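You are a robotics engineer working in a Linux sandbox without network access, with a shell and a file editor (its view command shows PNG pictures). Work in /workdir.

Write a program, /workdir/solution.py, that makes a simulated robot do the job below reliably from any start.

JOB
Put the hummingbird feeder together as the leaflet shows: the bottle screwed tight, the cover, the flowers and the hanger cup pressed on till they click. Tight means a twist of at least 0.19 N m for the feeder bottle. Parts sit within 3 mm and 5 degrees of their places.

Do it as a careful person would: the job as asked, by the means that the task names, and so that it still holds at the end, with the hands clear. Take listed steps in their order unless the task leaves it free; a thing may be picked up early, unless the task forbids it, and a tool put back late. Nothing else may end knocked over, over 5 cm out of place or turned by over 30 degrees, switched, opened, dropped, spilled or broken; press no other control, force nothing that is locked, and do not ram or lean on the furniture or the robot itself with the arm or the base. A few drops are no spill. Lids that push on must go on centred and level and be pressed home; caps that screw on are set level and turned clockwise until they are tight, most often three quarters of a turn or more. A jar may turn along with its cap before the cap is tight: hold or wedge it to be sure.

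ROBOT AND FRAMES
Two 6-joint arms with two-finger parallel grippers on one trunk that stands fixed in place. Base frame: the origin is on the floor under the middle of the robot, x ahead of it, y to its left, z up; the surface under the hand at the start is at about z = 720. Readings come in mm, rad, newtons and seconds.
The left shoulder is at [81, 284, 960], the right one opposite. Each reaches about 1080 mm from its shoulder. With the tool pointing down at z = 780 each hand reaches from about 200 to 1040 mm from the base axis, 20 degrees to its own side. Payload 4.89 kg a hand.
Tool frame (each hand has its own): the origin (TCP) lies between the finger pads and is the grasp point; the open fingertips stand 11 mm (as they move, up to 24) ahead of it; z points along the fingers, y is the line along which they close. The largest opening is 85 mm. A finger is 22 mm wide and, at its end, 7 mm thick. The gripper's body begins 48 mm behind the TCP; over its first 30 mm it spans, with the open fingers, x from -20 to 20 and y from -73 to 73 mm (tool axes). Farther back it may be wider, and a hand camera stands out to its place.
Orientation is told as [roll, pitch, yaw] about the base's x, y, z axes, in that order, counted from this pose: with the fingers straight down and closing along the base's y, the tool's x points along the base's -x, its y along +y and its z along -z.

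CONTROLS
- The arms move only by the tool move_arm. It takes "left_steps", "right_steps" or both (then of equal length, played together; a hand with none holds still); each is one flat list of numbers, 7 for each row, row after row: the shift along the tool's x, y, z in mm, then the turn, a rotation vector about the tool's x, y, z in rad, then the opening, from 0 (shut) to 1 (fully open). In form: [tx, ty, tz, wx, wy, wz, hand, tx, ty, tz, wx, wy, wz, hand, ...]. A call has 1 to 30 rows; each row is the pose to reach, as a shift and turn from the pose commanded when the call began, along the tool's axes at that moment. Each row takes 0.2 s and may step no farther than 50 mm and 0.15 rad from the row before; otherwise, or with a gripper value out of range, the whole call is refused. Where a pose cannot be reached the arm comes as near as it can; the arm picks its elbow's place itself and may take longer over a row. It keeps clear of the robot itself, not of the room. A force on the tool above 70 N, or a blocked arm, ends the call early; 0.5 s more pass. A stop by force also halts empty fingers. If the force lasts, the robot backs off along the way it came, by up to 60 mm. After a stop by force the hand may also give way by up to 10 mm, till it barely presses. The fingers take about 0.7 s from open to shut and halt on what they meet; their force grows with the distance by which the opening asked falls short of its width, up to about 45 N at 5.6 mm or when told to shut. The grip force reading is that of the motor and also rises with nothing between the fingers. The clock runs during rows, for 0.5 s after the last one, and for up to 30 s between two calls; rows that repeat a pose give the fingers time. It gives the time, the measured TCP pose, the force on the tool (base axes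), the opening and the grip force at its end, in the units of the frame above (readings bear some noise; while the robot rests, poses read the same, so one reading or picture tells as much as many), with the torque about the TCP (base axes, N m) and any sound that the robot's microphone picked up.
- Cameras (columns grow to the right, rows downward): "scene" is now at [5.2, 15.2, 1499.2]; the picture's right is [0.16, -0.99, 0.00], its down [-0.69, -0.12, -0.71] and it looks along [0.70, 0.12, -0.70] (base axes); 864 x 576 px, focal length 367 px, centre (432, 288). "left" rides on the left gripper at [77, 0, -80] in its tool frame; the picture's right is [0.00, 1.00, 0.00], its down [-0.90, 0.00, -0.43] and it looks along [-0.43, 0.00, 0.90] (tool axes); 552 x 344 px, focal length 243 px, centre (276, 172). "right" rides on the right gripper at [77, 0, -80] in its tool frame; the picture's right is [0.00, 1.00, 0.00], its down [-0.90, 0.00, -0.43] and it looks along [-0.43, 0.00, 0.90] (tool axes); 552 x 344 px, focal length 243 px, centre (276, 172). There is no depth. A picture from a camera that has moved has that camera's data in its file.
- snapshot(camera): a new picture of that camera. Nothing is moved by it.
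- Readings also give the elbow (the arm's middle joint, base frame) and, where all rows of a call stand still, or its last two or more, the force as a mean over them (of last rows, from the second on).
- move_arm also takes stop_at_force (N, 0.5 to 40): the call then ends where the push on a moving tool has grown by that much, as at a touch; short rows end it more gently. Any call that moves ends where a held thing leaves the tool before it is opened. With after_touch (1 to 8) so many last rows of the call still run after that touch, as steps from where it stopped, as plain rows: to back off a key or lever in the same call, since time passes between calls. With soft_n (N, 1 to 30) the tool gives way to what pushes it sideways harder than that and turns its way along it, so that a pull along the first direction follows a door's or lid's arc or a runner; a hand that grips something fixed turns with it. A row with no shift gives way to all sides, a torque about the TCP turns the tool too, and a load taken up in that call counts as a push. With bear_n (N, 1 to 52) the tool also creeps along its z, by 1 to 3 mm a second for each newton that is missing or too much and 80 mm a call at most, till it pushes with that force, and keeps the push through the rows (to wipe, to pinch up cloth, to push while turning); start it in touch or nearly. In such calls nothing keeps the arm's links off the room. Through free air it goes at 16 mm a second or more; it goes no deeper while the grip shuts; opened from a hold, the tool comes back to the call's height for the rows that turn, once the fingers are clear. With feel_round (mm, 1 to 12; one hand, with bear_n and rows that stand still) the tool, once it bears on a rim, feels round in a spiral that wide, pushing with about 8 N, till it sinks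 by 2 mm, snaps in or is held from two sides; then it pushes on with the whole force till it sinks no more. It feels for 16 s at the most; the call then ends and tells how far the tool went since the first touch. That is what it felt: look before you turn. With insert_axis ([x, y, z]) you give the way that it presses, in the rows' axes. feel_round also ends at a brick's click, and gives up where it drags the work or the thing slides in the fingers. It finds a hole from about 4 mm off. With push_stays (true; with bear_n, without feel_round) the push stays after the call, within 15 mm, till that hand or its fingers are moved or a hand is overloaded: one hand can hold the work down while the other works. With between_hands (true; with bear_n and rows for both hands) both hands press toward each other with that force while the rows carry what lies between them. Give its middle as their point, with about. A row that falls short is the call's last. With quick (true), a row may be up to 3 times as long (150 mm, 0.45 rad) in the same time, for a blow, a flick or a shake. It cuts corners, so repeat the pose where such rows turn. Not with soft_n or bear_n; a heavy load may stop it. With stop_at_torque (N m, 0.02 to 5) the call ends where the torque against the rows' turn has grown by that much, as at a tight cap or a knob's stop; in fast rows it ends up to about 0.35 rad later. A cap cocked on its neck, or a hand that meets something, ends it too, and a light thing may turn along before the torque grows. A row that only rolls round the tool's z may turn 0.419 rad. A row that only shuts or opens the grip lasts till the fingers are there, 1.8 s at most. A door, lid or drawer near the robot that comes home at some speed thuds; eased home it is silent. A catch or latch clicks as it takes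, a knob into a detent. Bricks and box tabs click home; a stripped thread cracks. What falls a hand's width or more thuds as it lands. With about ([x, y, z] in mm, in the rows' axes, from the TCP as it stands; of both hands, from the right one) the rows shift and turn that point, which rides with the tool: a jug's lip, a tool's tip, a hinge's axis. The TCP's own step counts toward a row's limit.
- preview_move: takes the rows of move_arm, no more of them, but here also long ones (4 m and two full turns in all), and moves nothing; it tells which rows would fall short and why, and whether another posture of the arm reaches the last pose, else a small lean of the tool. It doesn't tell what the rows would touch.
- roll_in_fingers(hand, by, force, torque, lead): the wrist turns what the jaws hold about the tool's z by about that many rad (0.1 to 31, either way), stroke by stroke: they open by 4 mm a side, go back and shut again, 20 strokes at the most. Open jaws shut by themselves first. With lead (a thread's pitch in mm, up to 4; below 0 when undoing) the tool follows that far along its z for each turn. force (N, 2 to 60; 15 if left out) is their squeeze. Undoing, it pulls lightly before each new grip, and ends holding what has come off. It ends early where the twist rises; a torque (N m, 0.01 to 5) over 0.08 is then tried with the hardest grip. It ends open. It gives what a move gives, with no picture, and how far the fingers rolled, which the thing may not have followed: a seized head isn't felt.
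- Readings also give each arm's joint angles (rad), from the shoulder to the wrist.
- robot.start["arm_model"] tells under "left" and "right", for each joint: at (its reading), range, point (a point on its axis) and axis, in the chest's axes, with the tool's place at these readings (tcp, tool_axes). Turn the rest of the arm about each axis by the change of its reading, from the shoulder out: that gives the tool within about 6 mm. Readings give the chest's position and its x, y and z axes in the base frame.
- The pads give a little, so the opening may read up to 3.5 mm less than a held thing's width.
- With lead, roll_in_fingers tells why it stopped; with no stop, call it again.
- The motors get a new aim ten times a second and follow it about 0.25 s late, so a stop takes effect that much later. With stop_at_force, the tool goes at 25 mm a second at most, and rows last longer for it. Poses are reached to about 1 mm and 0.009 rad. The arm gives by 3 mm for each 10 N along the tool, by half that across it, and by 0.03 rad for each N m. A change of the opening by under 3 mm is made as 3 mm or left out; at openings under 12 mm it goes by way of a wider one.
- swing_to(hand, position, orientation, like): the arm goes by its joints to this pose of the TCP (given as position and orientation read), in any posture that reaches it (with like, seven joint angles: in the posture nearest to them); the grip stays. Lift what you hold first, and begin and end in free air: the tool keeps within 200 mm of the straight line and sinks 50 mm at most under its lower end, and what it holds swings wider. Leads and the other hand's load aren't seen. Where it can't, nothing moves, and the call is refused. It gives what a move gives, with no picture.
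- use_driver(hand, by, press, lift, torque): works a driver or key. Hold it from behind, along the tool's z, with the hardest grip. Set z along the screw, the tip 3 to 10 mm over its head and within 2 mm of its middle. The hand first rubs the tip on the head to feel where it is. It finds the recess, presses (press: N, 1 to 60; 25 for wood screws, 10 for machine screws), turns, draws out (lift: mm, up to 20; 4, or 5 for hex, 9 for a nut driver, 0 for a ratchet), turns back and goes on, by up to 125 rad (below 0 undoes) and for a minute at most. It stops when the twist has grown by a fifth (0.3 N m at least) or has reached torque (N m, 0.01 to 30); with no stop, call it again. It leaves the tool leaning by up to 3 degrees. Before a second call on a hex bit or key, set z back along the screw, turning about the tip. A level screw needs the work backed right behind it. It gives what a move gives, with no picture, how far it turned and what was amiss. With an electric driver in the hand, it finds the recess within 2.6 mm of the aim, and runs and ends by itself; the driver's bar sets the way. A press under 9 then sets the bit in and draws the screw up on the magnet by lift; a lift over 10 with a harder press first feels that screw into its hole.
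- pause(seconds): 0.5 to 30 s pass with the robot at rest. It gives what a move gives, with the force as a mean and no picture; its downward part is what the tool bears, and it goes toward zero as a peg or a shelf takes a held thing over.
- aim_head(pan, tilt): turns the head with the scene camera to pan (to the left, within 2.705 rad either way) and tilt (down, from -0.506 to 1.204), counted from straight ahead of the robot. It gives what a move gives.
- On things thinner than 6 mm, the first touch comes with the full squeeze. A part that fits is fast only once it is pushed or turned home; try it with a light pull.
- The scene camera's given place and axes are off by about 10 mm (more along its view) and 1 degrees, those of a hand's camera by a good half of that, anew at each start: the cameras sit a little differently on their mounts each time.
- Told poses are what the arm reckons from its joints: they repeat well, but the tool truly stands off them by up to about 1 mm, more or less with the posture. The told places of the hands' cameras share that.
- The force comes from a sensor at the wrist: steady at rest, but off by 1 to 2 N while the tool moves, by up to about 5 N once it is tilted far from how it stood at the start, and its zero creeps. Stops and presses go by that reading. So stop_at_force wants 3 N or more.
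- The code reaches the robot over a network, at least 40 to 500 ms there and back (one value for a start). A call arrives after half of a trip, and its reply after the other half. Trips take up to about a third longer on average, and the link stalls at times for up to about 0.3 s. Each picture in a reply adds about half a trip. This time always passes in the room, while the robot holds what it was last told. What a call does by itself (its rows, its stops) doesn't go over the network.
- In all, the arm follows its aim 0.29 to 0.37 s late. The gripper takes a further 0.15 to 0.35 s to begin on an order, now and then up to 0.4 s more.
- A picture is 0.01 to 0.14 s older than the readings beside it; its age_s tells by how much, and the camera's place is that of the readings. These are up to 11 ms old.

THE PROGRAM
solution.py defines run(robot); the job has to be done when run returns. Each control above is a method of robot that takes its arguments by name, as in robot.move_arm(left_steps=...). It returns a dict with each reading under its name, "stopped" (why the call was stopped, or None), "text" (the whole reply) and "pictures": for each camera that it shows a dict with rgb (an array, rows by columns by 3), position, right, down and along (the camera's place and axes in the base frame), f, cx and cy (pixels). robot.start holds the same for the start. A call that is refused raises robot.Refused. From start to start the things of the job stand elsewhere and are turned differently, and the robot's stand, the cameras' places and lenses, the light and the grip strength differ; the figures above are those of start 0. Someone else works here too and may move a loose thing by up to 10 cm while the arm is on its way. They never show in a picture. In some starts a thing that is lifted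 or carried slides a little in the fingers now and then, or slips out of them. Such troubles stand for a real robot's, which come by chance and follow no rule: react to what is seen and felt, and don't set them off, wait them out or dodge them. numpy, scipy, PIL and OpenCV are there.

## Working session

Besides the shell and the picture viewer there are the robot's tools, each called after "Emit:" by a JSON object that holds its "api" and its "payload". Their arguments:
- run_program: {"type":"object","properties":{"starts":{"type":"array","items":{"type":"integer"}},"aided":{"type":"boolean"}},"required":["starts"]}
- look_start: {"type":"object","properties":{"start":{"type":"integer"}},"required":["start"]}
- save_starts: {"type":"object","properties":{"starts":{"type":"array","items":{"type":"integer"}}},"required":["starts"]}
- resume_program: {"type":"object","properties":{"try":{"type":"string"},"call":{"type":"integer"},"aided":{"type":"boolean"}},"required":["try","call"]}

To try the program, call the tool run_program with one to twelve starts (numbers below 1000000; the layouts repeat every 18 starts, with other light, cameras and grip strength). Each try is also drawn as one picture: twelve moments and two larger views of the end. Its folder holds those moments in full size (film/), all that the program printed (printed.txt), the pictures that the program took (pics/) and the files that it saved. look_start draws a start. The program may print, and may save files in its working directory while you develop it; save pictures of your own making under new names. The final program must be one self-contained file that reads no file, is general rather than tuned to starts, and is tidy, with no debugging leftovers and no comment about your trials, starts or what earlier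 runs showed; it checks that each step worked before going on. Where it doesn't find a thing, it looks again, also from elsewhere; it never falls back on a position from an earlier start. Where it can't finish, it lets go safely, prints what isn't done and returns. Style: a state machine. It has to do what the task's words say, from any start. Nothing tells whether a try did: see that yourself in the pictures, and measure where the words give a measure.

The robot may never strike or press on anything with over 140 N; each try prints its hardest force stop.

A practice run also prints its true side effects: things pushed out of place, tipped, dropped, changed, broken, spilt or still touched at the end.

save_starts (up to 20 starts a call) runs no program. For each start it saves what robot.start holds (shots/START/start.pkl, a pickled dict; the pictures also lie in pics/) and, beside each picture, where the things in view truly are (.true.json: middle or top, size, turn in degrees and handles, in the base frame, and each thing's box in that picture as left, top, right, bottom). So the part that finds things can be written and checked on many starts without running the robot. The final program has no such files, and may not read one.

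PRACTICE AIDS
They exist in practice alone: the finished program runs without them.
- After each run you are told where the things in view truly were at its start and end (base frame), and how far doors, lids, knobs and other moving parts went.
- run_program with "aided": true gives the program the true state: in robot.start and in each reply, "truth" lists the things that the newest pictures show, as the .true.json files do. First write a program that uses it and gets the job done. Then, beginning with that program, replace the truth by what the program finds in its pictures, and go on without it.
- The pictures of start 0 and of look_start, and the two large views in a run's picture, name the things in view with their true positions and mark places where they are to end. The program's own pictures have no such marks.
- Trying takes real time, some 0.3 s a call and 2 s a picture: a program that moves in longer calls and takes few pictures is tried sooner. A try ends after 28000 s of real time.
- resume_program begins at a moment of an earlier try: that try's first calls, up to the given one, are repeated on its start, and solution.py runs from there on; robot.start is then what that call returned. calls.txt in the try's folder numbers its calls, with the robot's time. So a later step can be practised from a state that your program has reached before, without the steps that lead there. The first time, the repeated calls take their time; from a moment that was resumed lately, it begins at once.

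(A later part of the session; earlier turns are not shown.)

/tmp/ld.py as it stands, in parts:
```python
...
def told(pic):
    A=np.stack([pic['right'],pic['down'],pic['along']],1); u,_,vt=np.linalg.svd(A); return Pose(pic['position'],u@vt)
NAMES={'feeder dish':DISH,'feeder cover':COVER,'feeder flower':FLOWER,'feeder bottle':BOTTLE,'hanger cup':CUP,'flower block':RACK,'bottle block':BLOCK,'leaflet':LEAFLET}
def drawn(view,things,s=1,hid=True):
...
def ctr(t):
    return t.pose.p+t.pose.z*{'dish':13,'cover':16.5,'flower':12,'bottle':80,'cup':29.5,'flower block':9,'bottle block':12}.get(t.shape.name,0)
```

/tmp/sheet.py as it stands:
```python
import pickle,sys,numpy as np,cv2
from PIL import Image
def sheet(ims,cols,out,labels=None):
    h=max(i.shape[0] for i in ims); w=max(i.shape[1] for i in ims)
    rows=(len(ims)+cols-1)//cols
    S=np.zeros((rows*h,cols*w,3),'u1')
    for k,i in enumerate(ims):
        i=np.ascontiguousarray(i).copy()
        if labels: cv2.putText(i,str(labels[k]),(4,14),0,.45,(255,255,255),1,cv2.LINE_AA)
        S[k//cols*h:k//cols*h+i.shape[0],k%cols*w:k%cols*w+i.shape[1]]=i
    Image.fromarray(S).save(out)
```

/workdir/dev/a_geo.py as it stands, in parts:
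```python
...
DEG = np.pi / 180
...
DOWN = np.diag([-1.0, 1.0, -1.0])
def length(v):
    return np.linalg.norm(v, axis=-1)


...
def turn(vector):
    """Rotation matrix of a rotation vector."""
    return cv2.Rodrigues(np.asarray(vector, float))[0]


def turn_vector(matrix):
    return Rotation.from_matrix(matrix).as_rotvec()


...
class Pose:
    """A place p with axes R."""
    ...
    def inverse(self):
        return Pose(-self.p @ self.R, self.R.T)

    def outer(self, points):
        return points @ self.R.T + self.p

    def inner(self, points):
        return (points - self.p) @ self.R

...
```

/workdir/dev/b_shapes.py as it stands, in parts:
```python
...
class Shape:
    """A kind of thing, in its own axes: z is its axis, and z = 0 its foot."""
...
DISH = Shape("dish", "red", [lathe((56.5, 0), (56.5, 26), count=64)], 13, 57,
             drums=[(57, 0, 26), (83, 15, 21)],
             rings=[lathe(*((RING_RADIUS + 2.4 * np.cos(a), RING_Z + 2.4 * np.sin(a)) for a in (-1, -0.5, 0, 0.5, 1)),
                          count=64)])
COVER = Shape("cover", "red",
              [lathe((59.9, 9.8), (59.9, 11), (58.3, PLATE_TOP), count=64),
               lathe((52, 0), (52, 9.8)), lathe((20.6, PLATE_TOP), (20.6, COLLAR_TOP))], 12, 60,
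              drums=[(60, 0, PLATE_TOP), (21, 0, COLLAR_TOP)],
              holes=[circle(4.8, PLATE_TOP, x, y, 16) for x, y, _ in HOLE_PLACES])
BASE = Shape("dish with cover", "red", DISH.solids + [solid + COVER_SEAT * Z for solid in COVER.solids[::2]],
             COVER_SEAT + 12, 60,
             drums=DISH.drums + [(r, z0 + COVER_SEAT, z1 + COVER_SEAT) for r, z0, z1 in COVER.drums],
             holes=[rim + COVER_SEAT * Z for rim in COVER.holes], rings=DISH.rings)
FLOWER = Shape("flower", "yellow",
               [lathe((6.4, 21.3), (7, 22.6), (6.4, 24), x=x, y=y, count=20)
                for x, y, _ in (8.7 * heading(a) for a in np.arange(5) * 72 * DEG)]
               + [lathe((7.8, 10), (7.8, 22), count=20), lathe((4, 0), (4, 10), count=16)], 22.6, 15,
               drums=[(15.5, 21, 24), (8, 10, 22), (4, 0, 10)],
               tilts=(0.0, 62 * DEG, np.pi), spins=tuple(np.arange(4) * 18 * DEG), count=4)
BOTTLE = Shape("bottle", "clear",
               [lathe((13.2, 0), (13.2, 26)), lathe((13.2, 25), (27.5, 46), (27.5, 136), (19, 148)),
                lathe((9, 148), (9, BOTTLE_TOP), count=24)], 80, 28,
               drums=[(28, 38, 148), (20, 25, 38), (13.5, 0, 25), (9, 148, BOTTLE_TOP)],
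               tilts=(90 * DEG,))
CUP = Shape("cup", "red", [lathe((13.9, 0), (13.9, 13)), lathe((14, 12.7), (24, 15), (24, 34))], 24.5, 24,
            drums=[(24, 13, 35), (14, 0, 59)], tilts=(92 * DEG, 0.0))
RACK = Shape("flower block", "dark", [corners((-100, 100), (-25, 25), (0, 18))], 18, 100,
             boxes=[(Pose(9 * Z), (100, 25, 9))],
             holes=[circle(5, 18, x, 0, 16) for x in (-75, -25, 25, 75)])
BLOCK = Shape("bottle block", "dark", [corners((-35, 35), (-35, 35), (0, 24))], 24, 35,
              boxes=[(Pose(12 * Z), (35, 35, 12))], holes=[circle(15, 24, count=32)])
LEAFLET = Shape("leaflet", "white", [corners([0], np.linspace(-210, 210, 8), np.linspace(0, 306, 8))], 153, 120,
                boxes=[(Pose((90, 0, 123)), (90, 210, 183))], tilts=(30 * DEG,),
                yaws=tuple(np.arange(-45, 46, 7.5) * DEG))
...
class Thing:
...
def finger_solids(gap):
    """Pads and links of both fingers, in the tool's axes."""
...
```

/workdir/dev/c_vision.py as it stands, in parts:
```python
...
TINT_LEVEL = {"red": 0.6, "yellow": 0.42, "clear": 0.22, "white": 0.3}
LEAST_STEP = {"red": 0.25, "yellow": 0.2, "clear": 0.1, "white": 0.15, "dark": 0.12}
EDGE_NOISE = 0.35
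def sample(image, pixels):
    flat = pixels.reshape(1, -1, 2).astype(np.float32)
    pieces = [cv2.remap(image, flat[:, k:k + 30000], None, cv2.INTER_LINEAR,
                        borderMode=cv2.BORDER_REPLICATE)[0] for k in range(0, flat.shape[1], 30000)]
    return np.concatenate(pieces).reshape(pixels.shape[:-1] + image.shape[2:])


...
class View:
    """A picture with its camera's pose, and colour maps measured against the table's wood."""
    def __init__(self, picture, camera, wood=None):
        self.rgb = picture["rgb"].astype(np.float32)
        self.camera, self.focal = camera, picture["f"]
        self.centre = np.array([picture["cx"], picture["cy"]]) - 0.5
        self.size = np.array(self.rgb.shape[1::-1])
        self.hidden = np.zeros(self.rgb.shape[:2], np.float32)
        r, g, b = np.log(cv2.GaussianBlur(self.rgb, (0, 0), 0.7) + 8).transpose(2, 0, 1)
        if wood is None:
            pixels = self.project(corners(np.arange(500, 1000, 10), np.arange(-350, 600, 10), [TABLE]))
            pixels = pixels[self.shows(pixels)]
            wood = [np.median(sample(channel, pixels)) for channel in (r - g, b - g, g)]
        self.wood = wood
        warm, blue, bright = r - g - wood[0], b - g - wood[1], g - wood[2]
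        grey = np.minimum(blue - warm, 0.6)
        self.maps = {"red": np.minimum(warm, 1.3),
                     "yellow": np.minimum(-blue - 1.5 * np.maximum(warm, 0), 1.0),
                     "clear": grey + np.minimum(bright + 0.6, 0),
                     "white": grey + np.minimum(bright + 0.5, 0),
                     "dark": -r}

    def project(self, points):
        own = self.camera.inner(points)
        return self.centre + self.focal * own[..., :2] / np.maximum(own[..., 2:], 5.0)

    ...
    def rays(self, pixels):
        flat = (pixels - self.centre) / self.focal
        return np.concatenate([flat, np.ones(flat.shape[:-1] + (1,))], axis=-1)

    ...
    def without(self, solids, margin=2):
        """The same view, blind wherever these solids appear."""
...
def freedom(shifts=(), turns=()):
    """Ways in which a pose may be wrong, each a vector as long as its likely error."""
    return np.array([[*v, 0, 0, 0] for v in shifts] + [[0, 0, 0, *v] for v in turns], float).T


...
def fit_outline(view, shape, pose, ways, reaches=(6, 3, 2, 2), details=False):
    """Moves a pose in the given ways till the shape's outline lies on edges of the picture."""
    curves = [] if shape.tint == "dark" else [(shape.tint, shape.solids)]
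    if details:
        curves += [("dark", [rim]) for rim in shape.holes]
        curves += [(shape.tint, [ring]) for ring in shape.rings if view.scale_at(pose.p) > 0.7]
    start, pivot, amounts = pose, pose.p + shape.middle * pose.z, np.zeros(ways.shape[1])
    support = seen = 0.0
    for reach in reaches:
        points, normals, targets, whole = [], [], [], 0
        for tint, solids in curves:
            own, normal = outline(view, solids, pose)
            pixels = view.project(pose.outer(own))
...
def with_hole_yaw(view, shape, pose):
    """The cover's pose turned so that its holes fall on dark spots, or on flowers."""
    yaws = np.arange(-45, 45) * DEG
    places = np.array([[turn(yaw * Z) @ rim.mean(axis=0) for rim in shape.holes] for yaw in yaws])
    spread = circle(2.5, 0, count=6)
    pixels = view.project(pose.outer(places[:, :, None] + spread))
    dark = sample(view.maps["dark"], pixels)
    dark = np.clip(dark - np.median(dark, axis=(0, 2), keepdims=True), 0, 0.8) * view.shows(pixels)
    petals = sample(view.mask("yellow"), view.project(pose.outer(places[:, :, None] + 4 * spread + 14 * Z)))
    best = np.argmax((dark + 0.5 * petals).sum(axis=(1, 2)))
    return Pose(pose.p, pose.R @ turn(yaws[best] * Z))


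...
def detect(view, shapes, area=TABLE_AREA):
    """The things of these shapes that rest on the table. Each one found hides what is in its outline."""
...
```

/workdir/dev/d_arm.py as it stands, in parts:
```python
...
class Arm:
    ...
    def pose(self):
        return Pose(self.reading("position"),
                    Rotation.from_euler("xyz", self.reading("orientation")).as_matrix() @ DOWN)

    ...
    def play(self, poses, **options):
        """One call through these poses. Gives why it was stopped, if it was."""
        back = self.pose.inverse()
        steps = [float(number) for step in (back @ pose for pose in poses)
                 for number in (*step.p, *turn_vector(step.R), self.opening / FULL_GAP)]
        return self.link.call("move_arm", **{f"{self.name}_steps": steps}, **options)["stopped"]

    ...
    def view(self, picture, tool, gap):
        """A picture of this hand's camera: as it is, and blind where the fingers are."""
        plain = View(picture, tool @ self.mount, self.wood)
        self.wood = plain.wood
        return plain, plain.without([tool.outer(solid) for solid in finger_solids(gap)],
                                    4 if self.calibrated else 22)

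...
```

```bash
cd /workdir; awk '/STATE recover/{exit} {print}' runs/017_start20/trace.txt | grep -v "move_arm .* n1 \|aim_head" | cut -c1-190 | sed 's/move_arm //' | tail -n +14 | head -90
```

```text
25 t68.2 right n30 {} p[759.1, 6.6, 1065.5] F[-0.1, -0.3, 0.1] Tz0.0 gap85.3  
26 t70.6 right n8 {} p[750.5, 21.3, 1065.0] F[0.1, -0.3, -0.3] Tz0.01 gap85.3  
28 t75.2 right n18 {} p[753.6, -14.4, 1064.5] F[0.0, 0.4, -0.1] Tz0.0 gap85.3  
30 t80.9 right n23 {} p[450.0, -600.0, 1081.4] F[0.3, 0.2, -0.1] Tz0.0 gap85.3  
   # map leaflet [944.6 251.4 720. ] tilt30.0 s0.75 ERR[ -94.4    9.4 -133. ] truetilt0
   # map cover [581.7 233.4 736.5] tilt0.0 s0.89 ERR[-0.3  0.4  0.5] truetilt0
   # map cup [795.6 435.  744.1] tilt92.0 s0.82 ERR[-0.4 -0.   0.1] truetilt92
   # map bottle [ 832.2 -336.   747.5] tilt90.0 s0.88 ERR[-0.8  2.  -0.5] truetilt90
   # map flower [625.9  15.2 732. ] tilt0.0 s0.92 ERR[-1.1  1.2  0. ] truetilt0
   # map flower [ 909.2 -229.2  732. ] tilt0.0 s0.92 ERR[-2.8  1.8  0. ] truetilt0
   # map flower [ 761.7 -249.1  732. ] tilt0.0 s0.92 ERR[-1.3  0.9  0. ] truetilt0
   # map flower [ 611.5 -236.2  732. ] tilt0.0 s0.91 ERR[-1.5  1.8  0. ] truetilt0
   # map flower block [ 673.6 -162.8  729. ] tilt0.0 s0.92 ERR[-1.4  2.2  0. ] truetilt0
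   # map bottle block [ 808.2 -119.1  732. ] tilt0.0 s0.99 ERR[-1.8  0.9  0. ] truetilt0
   # mount left [ 70.52  10.31 -65.34] [-0.3433 -0.3739  1.552 ]
   # mount right [ 78.19  -5.28 -78.2 ] [-0.347  -0.3625  1.5437]
   # STATE choose cpu13
   # STATE approach cpu13
31 t92.8 left n22 {} p[797.8, 176.3, 834.3] F[-0.2, 0.5, -0.4] Tz-0.04 gap62.4  
   # pic 11 det dish [788.8 124.6 733. ] tilt0.0 s0.65 ERR[-2.2  2.6  0. ] truetilt0
   # STATE pick cpu13
33 t95.2 left n3 {} p[796.3, 179.9, 834.5] F[-0.6, 0.0, 0.0] Tz-0.03 gap18.9  
34 t96.5 left n3 {} p[794.8, 179.4, 812.1] F[0.1, 0.3, 0.4] Tz-0.01 gap18.9  
35 t99.7 left n12 {'stop_at_force': 7} p[789.1, 179.6, 757.6] F[-0.1, 0.7, 0.8] Tz0.0 gap18.9  
37 t102.7 left n3 {} p[789.7, 179.7, 769.2] F[-0.5, 0.6, -0.7] Tz-0.03 gap3.6  
38 t104.3 left n4 {} p[795.6, 180.1, 835.6] F[-0.6, 0.5, -1.0] Tz-0.02 gap3.6  
   # STATE lay_down cpu13
39 t107.1 left n10 {} p[781.0, 150.9, 792.8] F[-0.3, 0.2, -0.5] Tz-0.03 gap3.6  
40 t109.8 left n9 {'stop_at_force': 5} p[781.9, 151.1, 757.4] F[-0.1, 0.1, 0.3] Tz-0.02 gap3.6 stopped in row 9 (left hand): the force on the tool changed by as much 
42 t112.5 left n3 {} p[786.3, 149.7, 786.7] F[-0.2, 0.2, -0.5] Tz-0.04 gap18.9  
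43 t114.1 left n4 {} p[786.7, 149.7, 831.6] F[-0.1, 0.6, 0.0] Tz-0.03 gap18.9  
   # STATE choose cpu13
   # STATE approach cpu14
44 t118.5 left n12 {} p[589.9, 233.0, 836.4] F[0.0, 0.2, -0.4] Tz-0.03 gap61.9  
   # pic 12 det cover [580.5 236.  736.5] tilt0.0 s0.91 ERR[-1.5  3.   0.5] truetilt0
   # STATE pick cpu14
46 t120.2 left n3 {} p[589.8, 236.1, 836.3] F[0.0, 0.1, -0.2] Tz-0.02 gap61.9  
47 t121.6 left n3 {} p[586.5, 235.9, 812.6] F[-0.1, 0.4, 0.5] Tz-0.03 gap61.9  
48 t124.8 left n12 {'stop_at_force': 7} p[582.7, 235.7, 757.9] F[-0.1, 0.3, 0.8] Tz-0.01 gap61.5  
50 t128.3 left n3 {} p[582.9, 235.7, 769.5] F[-0.2, 0.6, -0.8] Tz-0.02 gap40.3  
51 t129.9 left n4 {} p[589.1, 236.3, 836.4] F[-0.7, 0.9, -0.3] Tz-0.03 gap40.3  
   # pic 13 held cover [586.4 240.4 814.2] tilt1.0 s0.97 ERR[-1.6  4.4 -0.8] truetilt0 seen0.76 surp4.1 dfoot [0.4 4.  0.8] dang 0.7
   # STATE mount cpu14
53 t133.1 left n10 {} p[740.2, 229.0, 859.3] F[-0.6, 0.5, -0.1] Tz-0.02 gap40.3  
   # pic 14 held cover [736.6 232.7 837.3] tilt0.2 s0.77 ERR[-2.4  3.7 -0.7] truetilt1 seen0.77 surp0.1 dfoot [ 0.  -0.  -0.1] dang 0.2
   # pic 14 feeder False dish [760.7 100.3 733. ] tilt0.0 s0.00 ERR[0.7 0.3 0. ] truetilt0 yaw-20.0
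55 t138.3 left n20 {} p[450.9, 601.0, 1080.3] F[0.4, -0.3, -0.6] Tz-0.02 gap40.3  
56 t144.1 right n25 {} p[728.0, 87.1, 1025.5] F[-0.3, -0.4, -0.5] Tz-0.02 gap85.3  
   # pic 15 det dish [760.4 100.2 733. ] tilt0.0 s0.75 ERR[0.4 0.2 0. ] truetilt0
58 t150.2 right n25 {} p[449.4, -599.4, 1079.6] F[0.0, 0.0, 0.0] Tz-0.01 gap85.3  
59 t155.0 left n20 {} p[739.8, 228.7, 858.6] F[-0.1, 0.7, -0.4] Tz-0.02 gap40.3  
   # pic 16 held cover [736.2 232.4 836.6] tilt0.3 s0.77 ERR[-1.8  3.4 -0.4] truetilt1 seen0.77 surp0.1 dfoot [ 0.  -0.  -0.1] dang 0.1
   # pic 16 feeder False dish [760.4 100.2 733. ] tilt0.0 s0.00 ERR[0.4 0.2 0. ] truetilt0 yaw-23.0
61 t160.3 left n20 {} p[449.4, 598.9, 1080.9] F[0.3, -0.5, -0.8] Tz-0.01 gap40.3  
62 t166.1 right n25 {} p[728.7, 86.7, 1024.6] F[0.1, -0.4, -0.1] Tz-0.01 gap85.3  
   # pic 17 det dish [759.5  99.4 733. ] tilt0.0 s0.66 ERR[-0.5 -0.6  0. ] truetilt0
64 t172.2 right n25 {} p[449.2, -599.4, 1079.9] F[0.2, 0.5, 0.0] Tz-0.01 gap85.3  
65 t177.0 left n20 {} p[740.1, 228.6, 859.1] F[-0.9, 0.5, -0.4] Tz-0.01 gap40.3  
   # pic 18 held cover [736.6 232.3 837.1] tilt0.3 s0.79 ERR[-2.4  3.3 -0.9] truetilt0 seen0.76 surp0.1 dfoot [ 0.  0. -0.] dang 0.0
   # pic 18 feeder False dish [759.5  99.4 733. ] tilt0.0 s0.00 ERR[-0.5 -0.6  0. ] truetilt0 yaw-23.0
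67 t182.2 left n20 {} p[451.1, 600.6, 1081.6] F[0.6, -0.1, -0.4] Tz-0.02 gap40.3  
68 t188.1 right n25 {} p[728.3, 86.0, 1026.8] F[-0.2, -0.2, -0.2] Tz0.0 gap85.3  
   # pic 19 det dish [760.   99.9 733. ] tilt0.0 s0.71 ERR[-0.  -0.1  0. ] truetilt0
70 t194.2 right n25 {} p[450.0, -599.8, 1081.1] F[0.6, 0.6, 0.2] Tz0.0 gap85.3  
71 t199.0 left n20 {} p[740.9, 229.1, 859.7] F[-0.7, 0.7, -0.5] Tz-0.02 gap40.3  
   # pic 20 held cover [737.3 232.9 837.8] tilt0.1 s0.79 ERR[-2.7  3.9 -0.2] truetilt1 seen0.77 surp0.1 dfoot [ 0. -0. -0.] dang 0.1
   # pic 20 feeder True dish [758.3 100.4 733. ] tilt0.0 s0.00 ERR[-1.7  0.4  0. ] truetilt0 yaw-25.0
73 t202.4 left n11 {} p[761.7, 97.0, 808.8] F[-0.1, 0.5, -0.2] Tz-0.01 gap40.3  
74 t203.8 left n3 {} p[761.8, 96.6, 788.8] F[-0.3, 0.6, -0.7] Tz-0.01 gap40.3  
75 t206.2 left n8 {'stop_at_force': 5} p[762.2, 97.1, 778.1] F[-0.8, 1.0, 3.7] Tz-0.03 gap40.3  
76 t209.0 left n10 {'bear_n': 42} p[762.6, 96.7, 777.0] F[-10.0, 5.0, 43.0] Tz-0.07 gap40.3  ['heard: snap']
78 t212.8 left n3 {} p[766.7, 97.7, 786.1] F[-0.4, 0.5, -0.5] Tz-0.03 gap59.6  
   # PRINT mount: the left arm fell short (None)
```

```bash
cd /workdir; cat >> /tmp/ld.py <<'E'
def toolof(e,h=None):
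    h=h or e['cam']; r=e['read']
    return Pose(r[h+'_position'],Rotation.from_euler('xyz',r[h+'_orientation']).as_matrix()@DOWN)
def load(run): return pickle.load(open(glob.glob(f'/workdir/runs/{run}*/log.pkl')[0],'rb'))
SH={s.name:s for s in (DISH,BASE,COVER,FLOWER,BOTTLE,CUP,RACK,BLOCK,LEAFLET)}
def show(e,s=1,box=None):
    v=View(e['pic'],Pose(*e['camera']) if 'camera' in e else told(e['pic']),[0,0,0])
    im=drawn(v,[Thing(SH[n],Pose(p,R)) for n,p,R in e['notes']] if 'camera' in e else [],s)
    if box: x,y,w,h=box; im=im[y*s:(y+h)*s,x*s:(x+w)*s]
    return im
E
cat > /tmp/t3.py <<'E'
exec(open('/tmp/ld.py').read())
L=load('017')
for i in(1,6): print((toolof(L[i]).inverse()@told(L[i]['pic'])).p)
med=np.median([L[i]['pic']['rgb'] for i in range(1,6)],0).astype('u1')
a=cv2.resize(med[206:344,40:261],None,fx=2.5,fy=2.5,interpolation=cv2.INTER_CUBIC)
a=(255*(a/255.)**.6).astype('u1')
sheet([a,show(L[11]),show(L[14])],3,'/tmp/a.png')
E
python3 /tmp/t3.py
```

```text
[ 76.92574161  -0.50880918 -80.6941224 ]
[ 76.08949725  -0.58797448 -78.39804011]
```

View /tmp/a.png

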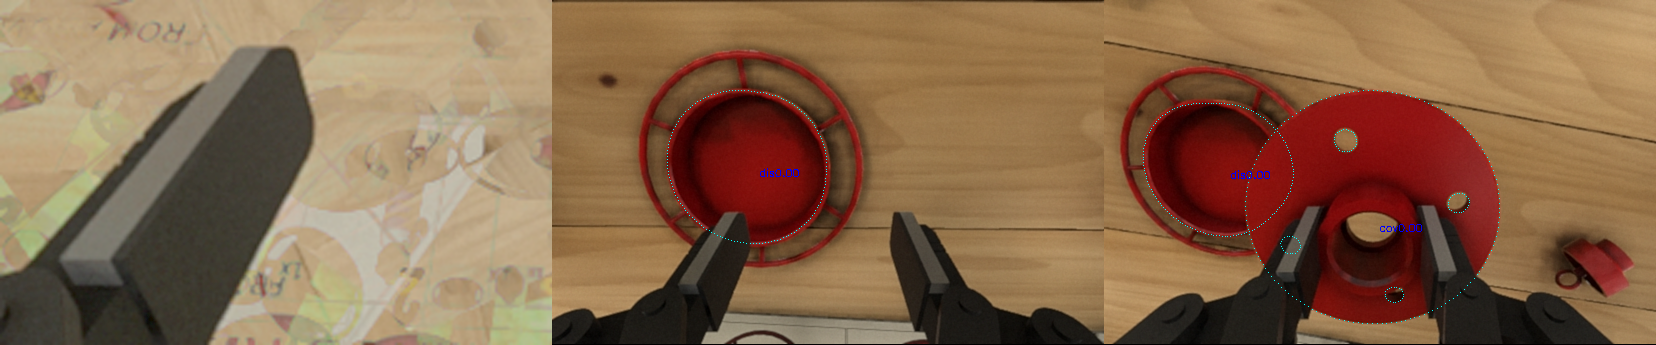

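```bash
cd /workdir; python3 - <<'E'
p='dev/c_vision.py'; s=open(p).read()
s=s.replace('''"dark": 0.12}''','''"dark": 0.12, "hole": 0.2, "black": 0.3}''')
s=s.replace('''                     "dark": -r}''','''                     "black": grey - 0.5 * bright,
                     "dark": -r,
                     "hole": -np.log(np.maximum(np.exp(r) - np.exp(g), 0) + 25)}''')
s=s.replace('''[("dark", [rim]) for rim in shape.holes]''','''[("hole" if shape.tint == "red" else "dark", [rim]) for rim in shape.holes]''')
s=s.replace('''    dark = sample(view.maps["dark"], pixels)
    dark = np.clip(''','''    dark = sample(view.maps["hole"], pixels)
    dark = np.clip(''')
open(p,'w').write(s)
E
cat > /tmp/t4.py <<'E'
exec(open('/tmp/ld.py').read())
# truth-based mounts for the 016 data, then edge data for geometry fits
OUT={}
for s in (19,22,25,28,31,32,44,48):
    L=pickle.load(open(f'/workdir/runs/016_start{s}/log.pkl','rb'))
    for h in('left','right'):
        E=[e for e in L if e['cam']==h]; tools=[Pose(*e['pose'][h]) for e in E]
        m0=tools[0].inverse()@told(E[0]['pic']); m=m0; wood=View(E[0]['pic'],tools[0]@m).wood
        for it in range(2):
            S=[]
            for e,tool in zip(E,tools):
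                v=View(e['pic'],tool@m,wood).without([tool.outer(x) for x in finger_solids(85)],20 if it==0 else 6)
                for t in detect(v,(DISH,COVER,CUP,FLOWER,RACK)):
                    T=[T for T in e['truth'] if NAMES.get(T['name']) is t.shape and length(ctr(t)-T['centre'])<30 and T['tilt'] in(0,92)]
                    if T and t.score>.7 and t.shape is not DISH and abs(t.tilt/DEG-T[0]['tilt'])<5: S.append((tool,v.rays(v.project(ctr(t)))[:2],np.array(T[0]['centre'])))
            def f(x):
                mm=m0@Pose(x[:3],turn(x[3:])); r=[]
                for tool,ray,P in S:
                    q=(tool@mm).inner(P); r+=list(q[:2]-ray*q[2])
                return np.array(r)
            r=least_squares(f,np.zeros(6),loss='soft_l1',f_scale=.7,x_scale=[1,1,1,.003,.003,.003]); m=m0@Pose(r.x[:3],turn(r.x[3:]))
        med=dict(E[0]['pic'],rgb=np.median([e['pic']['rgb'] for e in E[:5]],0))
        v=View(med,m,wood)
        F=Shape('f','black',[finger_solids(85.2)[0],finger_solids(85.2)[3]],0,40)
        fit=fit_outline(v,F,Pose(),freedom(6*np.eye(3),.02*np.eye(3)),(12,6,3,2,2))
        print(s,h[0],len(S),'res',np.median(abs(r.fun)).round(2),'dp',(m.p-m0.p).round(1),'dr',(r.x[3:]/DEG).round(2),'| fingers',fit.pose.p.round(1),(turn_vector(fit.pose.R)/DEG).round(2),round(fit.support,2))
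        OUT[s,h]=(m.p,m.R,wood)
pickle.dump(OUT,open('/tmp/mounts.pkl','wb'))
E
python3 /tmp/t4.py
```

```text
19 l 12 res 0.15 dp [ 4.5  3.8 -2.4] dr [ 0.37 -0.53 -0.57] | fingers [-0.4 -0.   0.2] [ 0.46 -1.03  1.  ] 0.43
19 r 23 res 0.3 dp [-4.4  2.   4.2] dr [-0.57 -0.1  -0.43] | fingers [0.2 0.5 0.3] [ 0.53 -6.44 -0.47] 0.31
22 l 10 res 0.24 dp [-1.8 -0.4 -2. ] dr [-0.68 -0.08  0.22] | fingers [ 1.1 -0.7 -0.5] [-0.37 -5.75 -0.57] 0.28
22 r 24 res 0.32 dp [ 0.4 -3.5 -4.4] dr [-0.25  0.48 -0.24] | fingers [ 0.2 -0.3  0.4] [ 0.05 -2.14 -0.03] 0.39
25 l 17 res 0.21 dp [ 1.   0.9 14.6] dr [ 0.24 -0.63  0.03] | fingers [ 1.  -0.4 -0.5] [ 0.31 -8.01  0.06] 0.35
25 r 13 res 0.19 dp [ 1.7 -5.2 -7. ] dr [-0.01  0.46  0.43] | fingers [ 0.1 -0.3  0.4] [-0.4  -2.35 -0.43] 0.42
28 l 13 res 0.21 dp [ 0.2 -0.8 11.3] dr [-0.01 -0.12 -0.5 ] | fingers [ 1.7 -0.5  1.7] [-0.12 -6.99 -0.17] 0.33
28 r 25 res 0.24 dp [ 8.2 -2.5  5.6] dr [-0.84 -0.36  0.02] | fingers [ 0.8  0.1 -0.5] [-0.34 -8.45 -0.56] 0.29
31 l 16 res 0.3 dp [-0.6  7.6  7.2] dr [ 0.17 -0.55  0.41] | fingers [ 0.8  0.7 -0.6] [ 1.21 -6.84  1.01] 0.34
31 r 23 res 0.3 dp [-2.5  2.6 -7. ] dr [-0.02  0.45  0.89] | fingers [-0.2 -0.1 -0.8] [ 0.19 -5.09  0.14] 0.33
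32 l 20 res 0.29 dp [-3.8 -3.5  5.5] dr [-0.16 -0.54  0.22] | fingers [ 0.7 -0.6  0.7] [-0.96 -5.89 -1.15] 0.32
32 r 16 res 0.42 dp [ 5.8 -3.  -5.6] dr [0.02 0.67 0.03] | fingers [ 2.1  0.4 -0.7] [-0.07 -4.74 -0.03] 0.29
44 l 24 res 0.35 dp [ 2.9 -0.3  1.1] dr [-0.26  0.45 -0.09] | fingers [ 0.3 -0.   0.3] [ 0.24 -1.57  0.44] 0.39
44 r 29 res 0.16 dp [ 2.7  2.2 -6.7] dr [ 0.38  0.15 -0.54] | fingers [ 0.3 -0.6 -0.5] [-0.44 -4.49 -0.61] 0.32
48 l 17 res 0.23 dp [-1.6  4.2 -1.4] dr [-0.12 -0.3  -0.1 ] | fingers [ 0.7 -0.3 -0.1] [-0.81 -4.28 -0.63] 0.35
48 r 29 res 0.28 dp [ 7.7 -3.8 -5.4] dr [-0.06 -0.32 -0.53] | fingers [0.4 0.1 0.5] [-0.28 -1.13 -0.73] 0.42
```

```bash
cd /workdir; wc -l dev/*; cat dev/build.sh; cat dev/a_geo.py dev/b_shapes.py
```

```text
  105 dev/a_geo.py
  129 dev/b_shapes.py
   89 dev/base0.py
    5 dev/build.sh
  462 dev/c_vision.py
  180 dev/d_arm.py
  217 dev/e_plan.py
  586 dev/f_job.py
   73 dev/harness.py
   71 dev/vis0.py
 1917 total
#!/bin/bash
# build.sh [dev]  -> solution.py
cd /workdir; cat dev/[a-f]_*.py > solution.py
[ "$1" = dev ] && cat dev/harness.py >> solution.py
python3 -c "import ast;ast.parse(open('solution.py').read())" && wc -l solution.py
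"""Puts the hummingbird feeder together: cover, four flowers, bottle, hanger cup.

The program is a state machine (class Job). Parts are found by fitting their outlines to the
pictures of the hand cameras, whose mounts are calibrated at the start. Every grasp and every
move is chosen among candidates that the arm reaches with room to spare. Units: mm, rad, N.
"""
from dataclasses import dataclass, field
from itertools import combinations, product

import cv2
import numpy as np
from scipy.optimize import least_squares
from scipy.spatial.transform import Rotation

# ------------------------------------------------------------------------------------ geometry

X, Y, Z = np.eye(3)
DEG = np.pi / 180
TABLE = 720.0
TABLE_AREA = ((400.0, 1220.0), (-470.0, 740.0))
DOWN = np.diag([-1.0, 1.0, -1.0])


def length(v):
    return np.linalg.norm(v, axis=-1)


def unit(v):
    return v / (length(v)[..., None] + 1e-12)


def level(v):
    return v * (1.0, 1.0, 0.0)


def heading(angle):
    return np.array([np.cos(angle), np.sin(angle), 0.0])


def bearing(v):
    return np.arctan2(v[1], v[0])


def wrapped(angle, period=2 * np.pi):
    return (angle + period / 2) % period - period / 2


def angle_between(u, v):
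    return np.arctan2(length(np.cross(u, v)), u @ v)


def turn(vector):
    """Rotation matrix of a rotation vector."""
    return cv2.Rodrigues(np.asarray(vector, float))[0]


def turn_vector(matrix):
    return Rotation.from_matrix(matrix).as_rotvec()


def turn_onto(u, v):
    """The smallest rotation that takes direction u to direction v."""
    return turn(unit(np.cross(u, v)) * angle_between(u, v))


def axes_from(z, x):
    """Axes with this z, and with x as near to the given one as can be."""
    z = unit(z)
    x = unit(x - z * (x @ z))
    return np.stack([x, np.cross(z, x), z], axis=1)


class Pose:
    """A place p with axes R."""

    def __init__(self, p=(0.0, 0.0, 0.0), R=np.eye(3)):
        self.p, self.R = np.array(p, float), R
        self.x, self.y, self.z = R.T

    def __matmul__(self, other):
        return Pose(self.outer(other.p), self.R @ other.R)

    def inverse(self):
        return Pose(-self.p @ self.R, self.R.T)

    def outer(self, points):
        return points @ self.R.T + self.p

    def inner(self, points):
        return (points - self.p) @ self.R

    def shifted(self, by):
        return Pose(self.p + by, self.R)

    def turned(self, matrix, about):
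        return Pose(about + matrix @ (self.p - about), matrix @ self.R)

    def angle_to(self, other):
        return np.arccos(np.clip((np.sum(self.R * other.R) - 1) / 2, -1, 1))

    def toward(self, other, share):
        return Pose(self.p + share * (other.p - self.p),
                    self.R @ turn(share * turn_vector(self.R.T @ other.R)))


# -------------------------------------------------------------------------------------- shapes

def circle(radius, z, x=0.0, y=0.0, count=48):
    a = np.arange(count) * 2 * np.pi / count
    return np.stack([x + radius * np.cos(a), y + radius * np.sin(a), np.full(count, z)], axis=1)


def lathe(*profile, **where):
    """Convex solid of revolution through (radius, z) pairs."""
    return np.vstack([circle(r, z, **where) for r, z in profile])


def corners(xs, ys, zs):
    return np.array(list(product(xs, ys, zs)), float)


@dataclass(eq=False)
class Shape:
    """A kind of thing, in its own axes: z is its axis, and z = 0 its foot."""
    name: str
    tint: str                                   # which colour map shows it
    solids: list                                # convex point sets that give its outline
    middle: float                               # z of the point that it is located by
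    radius: float                               # half its width
    drums: list = field(default_factory=list)   # (radius, z0, z1): the room it takes
    boxes: list = field(default_factory=list)   # (pose, half sizes): the room it takes
    tilts: tuple = (0.0,)                       # tilts at which it rests on the table
    yaws: tuple = tuple(np.arange(24) * 15 * DEG)   # where its axis may point when it lies
    spins: tuple = (0.0,)                       # turns about its axis that look different
    holes: list = field(default_factory=list)   # rims of dark holes
    rings: list = field(default_factory=list)   # thin parts whose outer edge shows from near by
    count: int = 1


HOLE_PLACES = [41.0 * heading(a) for a in np.arange(4) * 90 * DEG]
PLATE_TOP, COLLAR_TOP, BOTTLE_TOP = 12.6, 33.0, 160.0
COVER_SEAT, FLOWER_SEAT, BOTTLE_START, BOTTLE_SEAT, CUP_SEAT = 19.3, 22.0, 43.0, 31.0, 181.0
RING_RADIUS, RING_Z = 80.0, 18.0

DISH = Shape("dish", "red", [lathe((56.5, 0), (56.5, 26), count=64)], 13, 57,
             drums=[(57, 0, 26), (83, 15, 21)],
             rings=[lathe(*((RING_RADIUS + 2.4 * np.cos(a), RING_Z + 2.4 * np.sin(a)) for a in (-1, -0.5, 0, 0.5, 1)),
                          count=64)])
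COVER = Shape("cover", "red",
              [lathe((59.9, 9.8), (59.9, 11), (58.3, PLATE_TOP), count=64),
               lathe((52, 0), (52, 9.8)), lathe((20.6, PLATE_TOP), (20.6, COLLAR_TOP))], 12, 60,
              drums=[(60, 0, PLATE_TOP), (21, 0, COLLAR_TOP)],
              holes=[circle(4.8, PLATE_TOP, x, y, 16) for x, y, _ in HOLE_PLACES])
BASE = Shape("dish with cover", "red", DISH.solids + [solid + COVER_SEAT * Z for solid in COVER.solids[::2]],
             COVER_SEAT + 12, 60,
             drums=DISH.drums + [(r, z0 + COVER_SEAT, z1 + COVER_SEAT) for r, z0, z1 in COVER.drums],
             holes=[rim + COVER_SEAT * Z for rim in COVER.holes], rings=DISH.rings)
FLOWER = Shape("flower", "yellow",
               [lathe((6.4, 21.3), (7, 22.6), (6.4, 24), x=x, y=y, count=20)
                for x, y, _ in (8.7 * heading(a) for a in np.arange(5) * 72 * DEG)]
               + [lathe((7.8, 10), (7.8, 22), count=20), lathe((4, 0), (4, 10), count=16)], 22.6, 15,
               drums=[(15.5, 21, 24), (8, 10, 22), (4, 0, 10)],
               tilts=(0.0, 62 * DEG, np.pi), spins=tuple(np.arange(4) * 18 * DEG), count=4)
BOTTLE = Shape("bottle", "clear",
               [lathe((13.2, 0), (13.2, 26)), lathe((13.2, 25), (27.5, 46), (27.5, 136), (19, 148)),
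                lathe((9, 148), (9, BOTTLE_TOP), count=24)], 80, 28,
               drums=[(28, 38, 148), (20, 25, 38), (13.5, 0, 25), (9, 148, BOTTLE_TOP)],
               tilts=(90 * DEG,))
CUP = Shape("cup", "red", [lathe((13.9, 0), (13.9, 13)), lathe((14, 12.7), (24, 15), (24, 34))], 24.5, 24,
            drums=[(24, 13, 35), (14, 0, 59)], tilts=(92 * DEG, 0.0))
RACK = Shape("flower block", "dark", [corners((-100, 100), (-25, 25), (0, 18))], 18, 100,
             boxes=[(Pose(9 * Z), (100, 25, 9))],
             holes=[circle(5, 18, x, 0, 16) for x in (-75, -25, 25, 75)])
BLOCK = Shape("bottle block", "dark", [corners((-35, 35), (-35, 35), (0, 24))], 24, 35,
              boxes=[(Pose(12 * Z), (35, 35, 12))], holes=[circle(15, 24, count=32)])
LEAFLET = Shape("leaflet", "white", [corners([0], np.linspace(-210, 210, 8), np.linspace(0, 306, 8))], 153, 120,
                boxes=[(Pose((90, 0, 123)), (90, 210, 183))], tilts=(30 * DEG,),
                yaws=tuple(np.arange(-45, 46, 7.5) * DEG))
LOOSE = (COVER, CUP, BOTTLE, FLOWER, RACK, BLOCK)


@dataclass(eq=False)
class Thing:
    shape: Shape
    pose: Pose
    score: float = 0.0

    @property
    def middle(self):
        return self.pose.p + self.shape.middle * self.pose.z

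    @property
    def tilt(self):
        return angle_between(self.pose.z, Z)

    def distance(self, points):
        """How far each point lies outside the thing (below zero: inside)."""
        own = self.pose.inner(points)
        radial = np.hypot(own[:, 0], own[:, 1])
        excess = [np.stack([radial - r, np.abs(own[:, 2] - (z0 + z1) / 2) - (z1 - z0) / 2], axis=1)
                  for r, z0, z1 in self.shape.drums]
        excess += [np.abs(pose.inner(own)) - half for pose, half in self.shape.boxes]
        return np.min([length(np.maximum(e, 0)) + np.minimum(e.max(axis=1), 0) for e in excess], axis=0)


def on_table(shape, place, R):
    """The pose of a thing with these axes that touches the table, its middle over this place."""
    lowest = min((solid @ R[2]).min() for solid in shape.solids)
    return Pose(level(place - shape.middle * R[:, 2]) + (TABLE - lowest) * Z, R)


def resting(shape, place, tilt=0.0, yaw=0.0, spin=0.0):
    return on_table(shape, place, turn(yaw * Z) @ turn(tilt * Y) @ turn(spin * Z))


def fingertip(gap):
    """How far the fingertips stand ahead of the TCP."""
    return 24.1 - 13.6 * (max(gap - 8.0, 0.0) / 77) ** 2.15


def finger_solids(gap):
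    """Pads and links of both fingers, in the tool's axes."""
    tip, half = fingertip(gap), gap / 2
    solids = []
    for side in (-1, 1):
        pad = corners((-11, 11), (half, half + 7), (tip - 38, tip))
        back = np.vstack([corners((-8, 8), (half + 7, half + 9), (tip - 6,)),
                          corners((-14, 14), (half + 1, half + 20), (tip - 44,))])
        link = np.vstack([corners((-20, 20), (half - 1, half + 28), (tip - 42,)),
                          corners((-20, 20), (8, 30 + gap / 2), (-62,))])
        solids += [solid * (1, side, 1) for solid in (pad, back, link)]
    return solids
```

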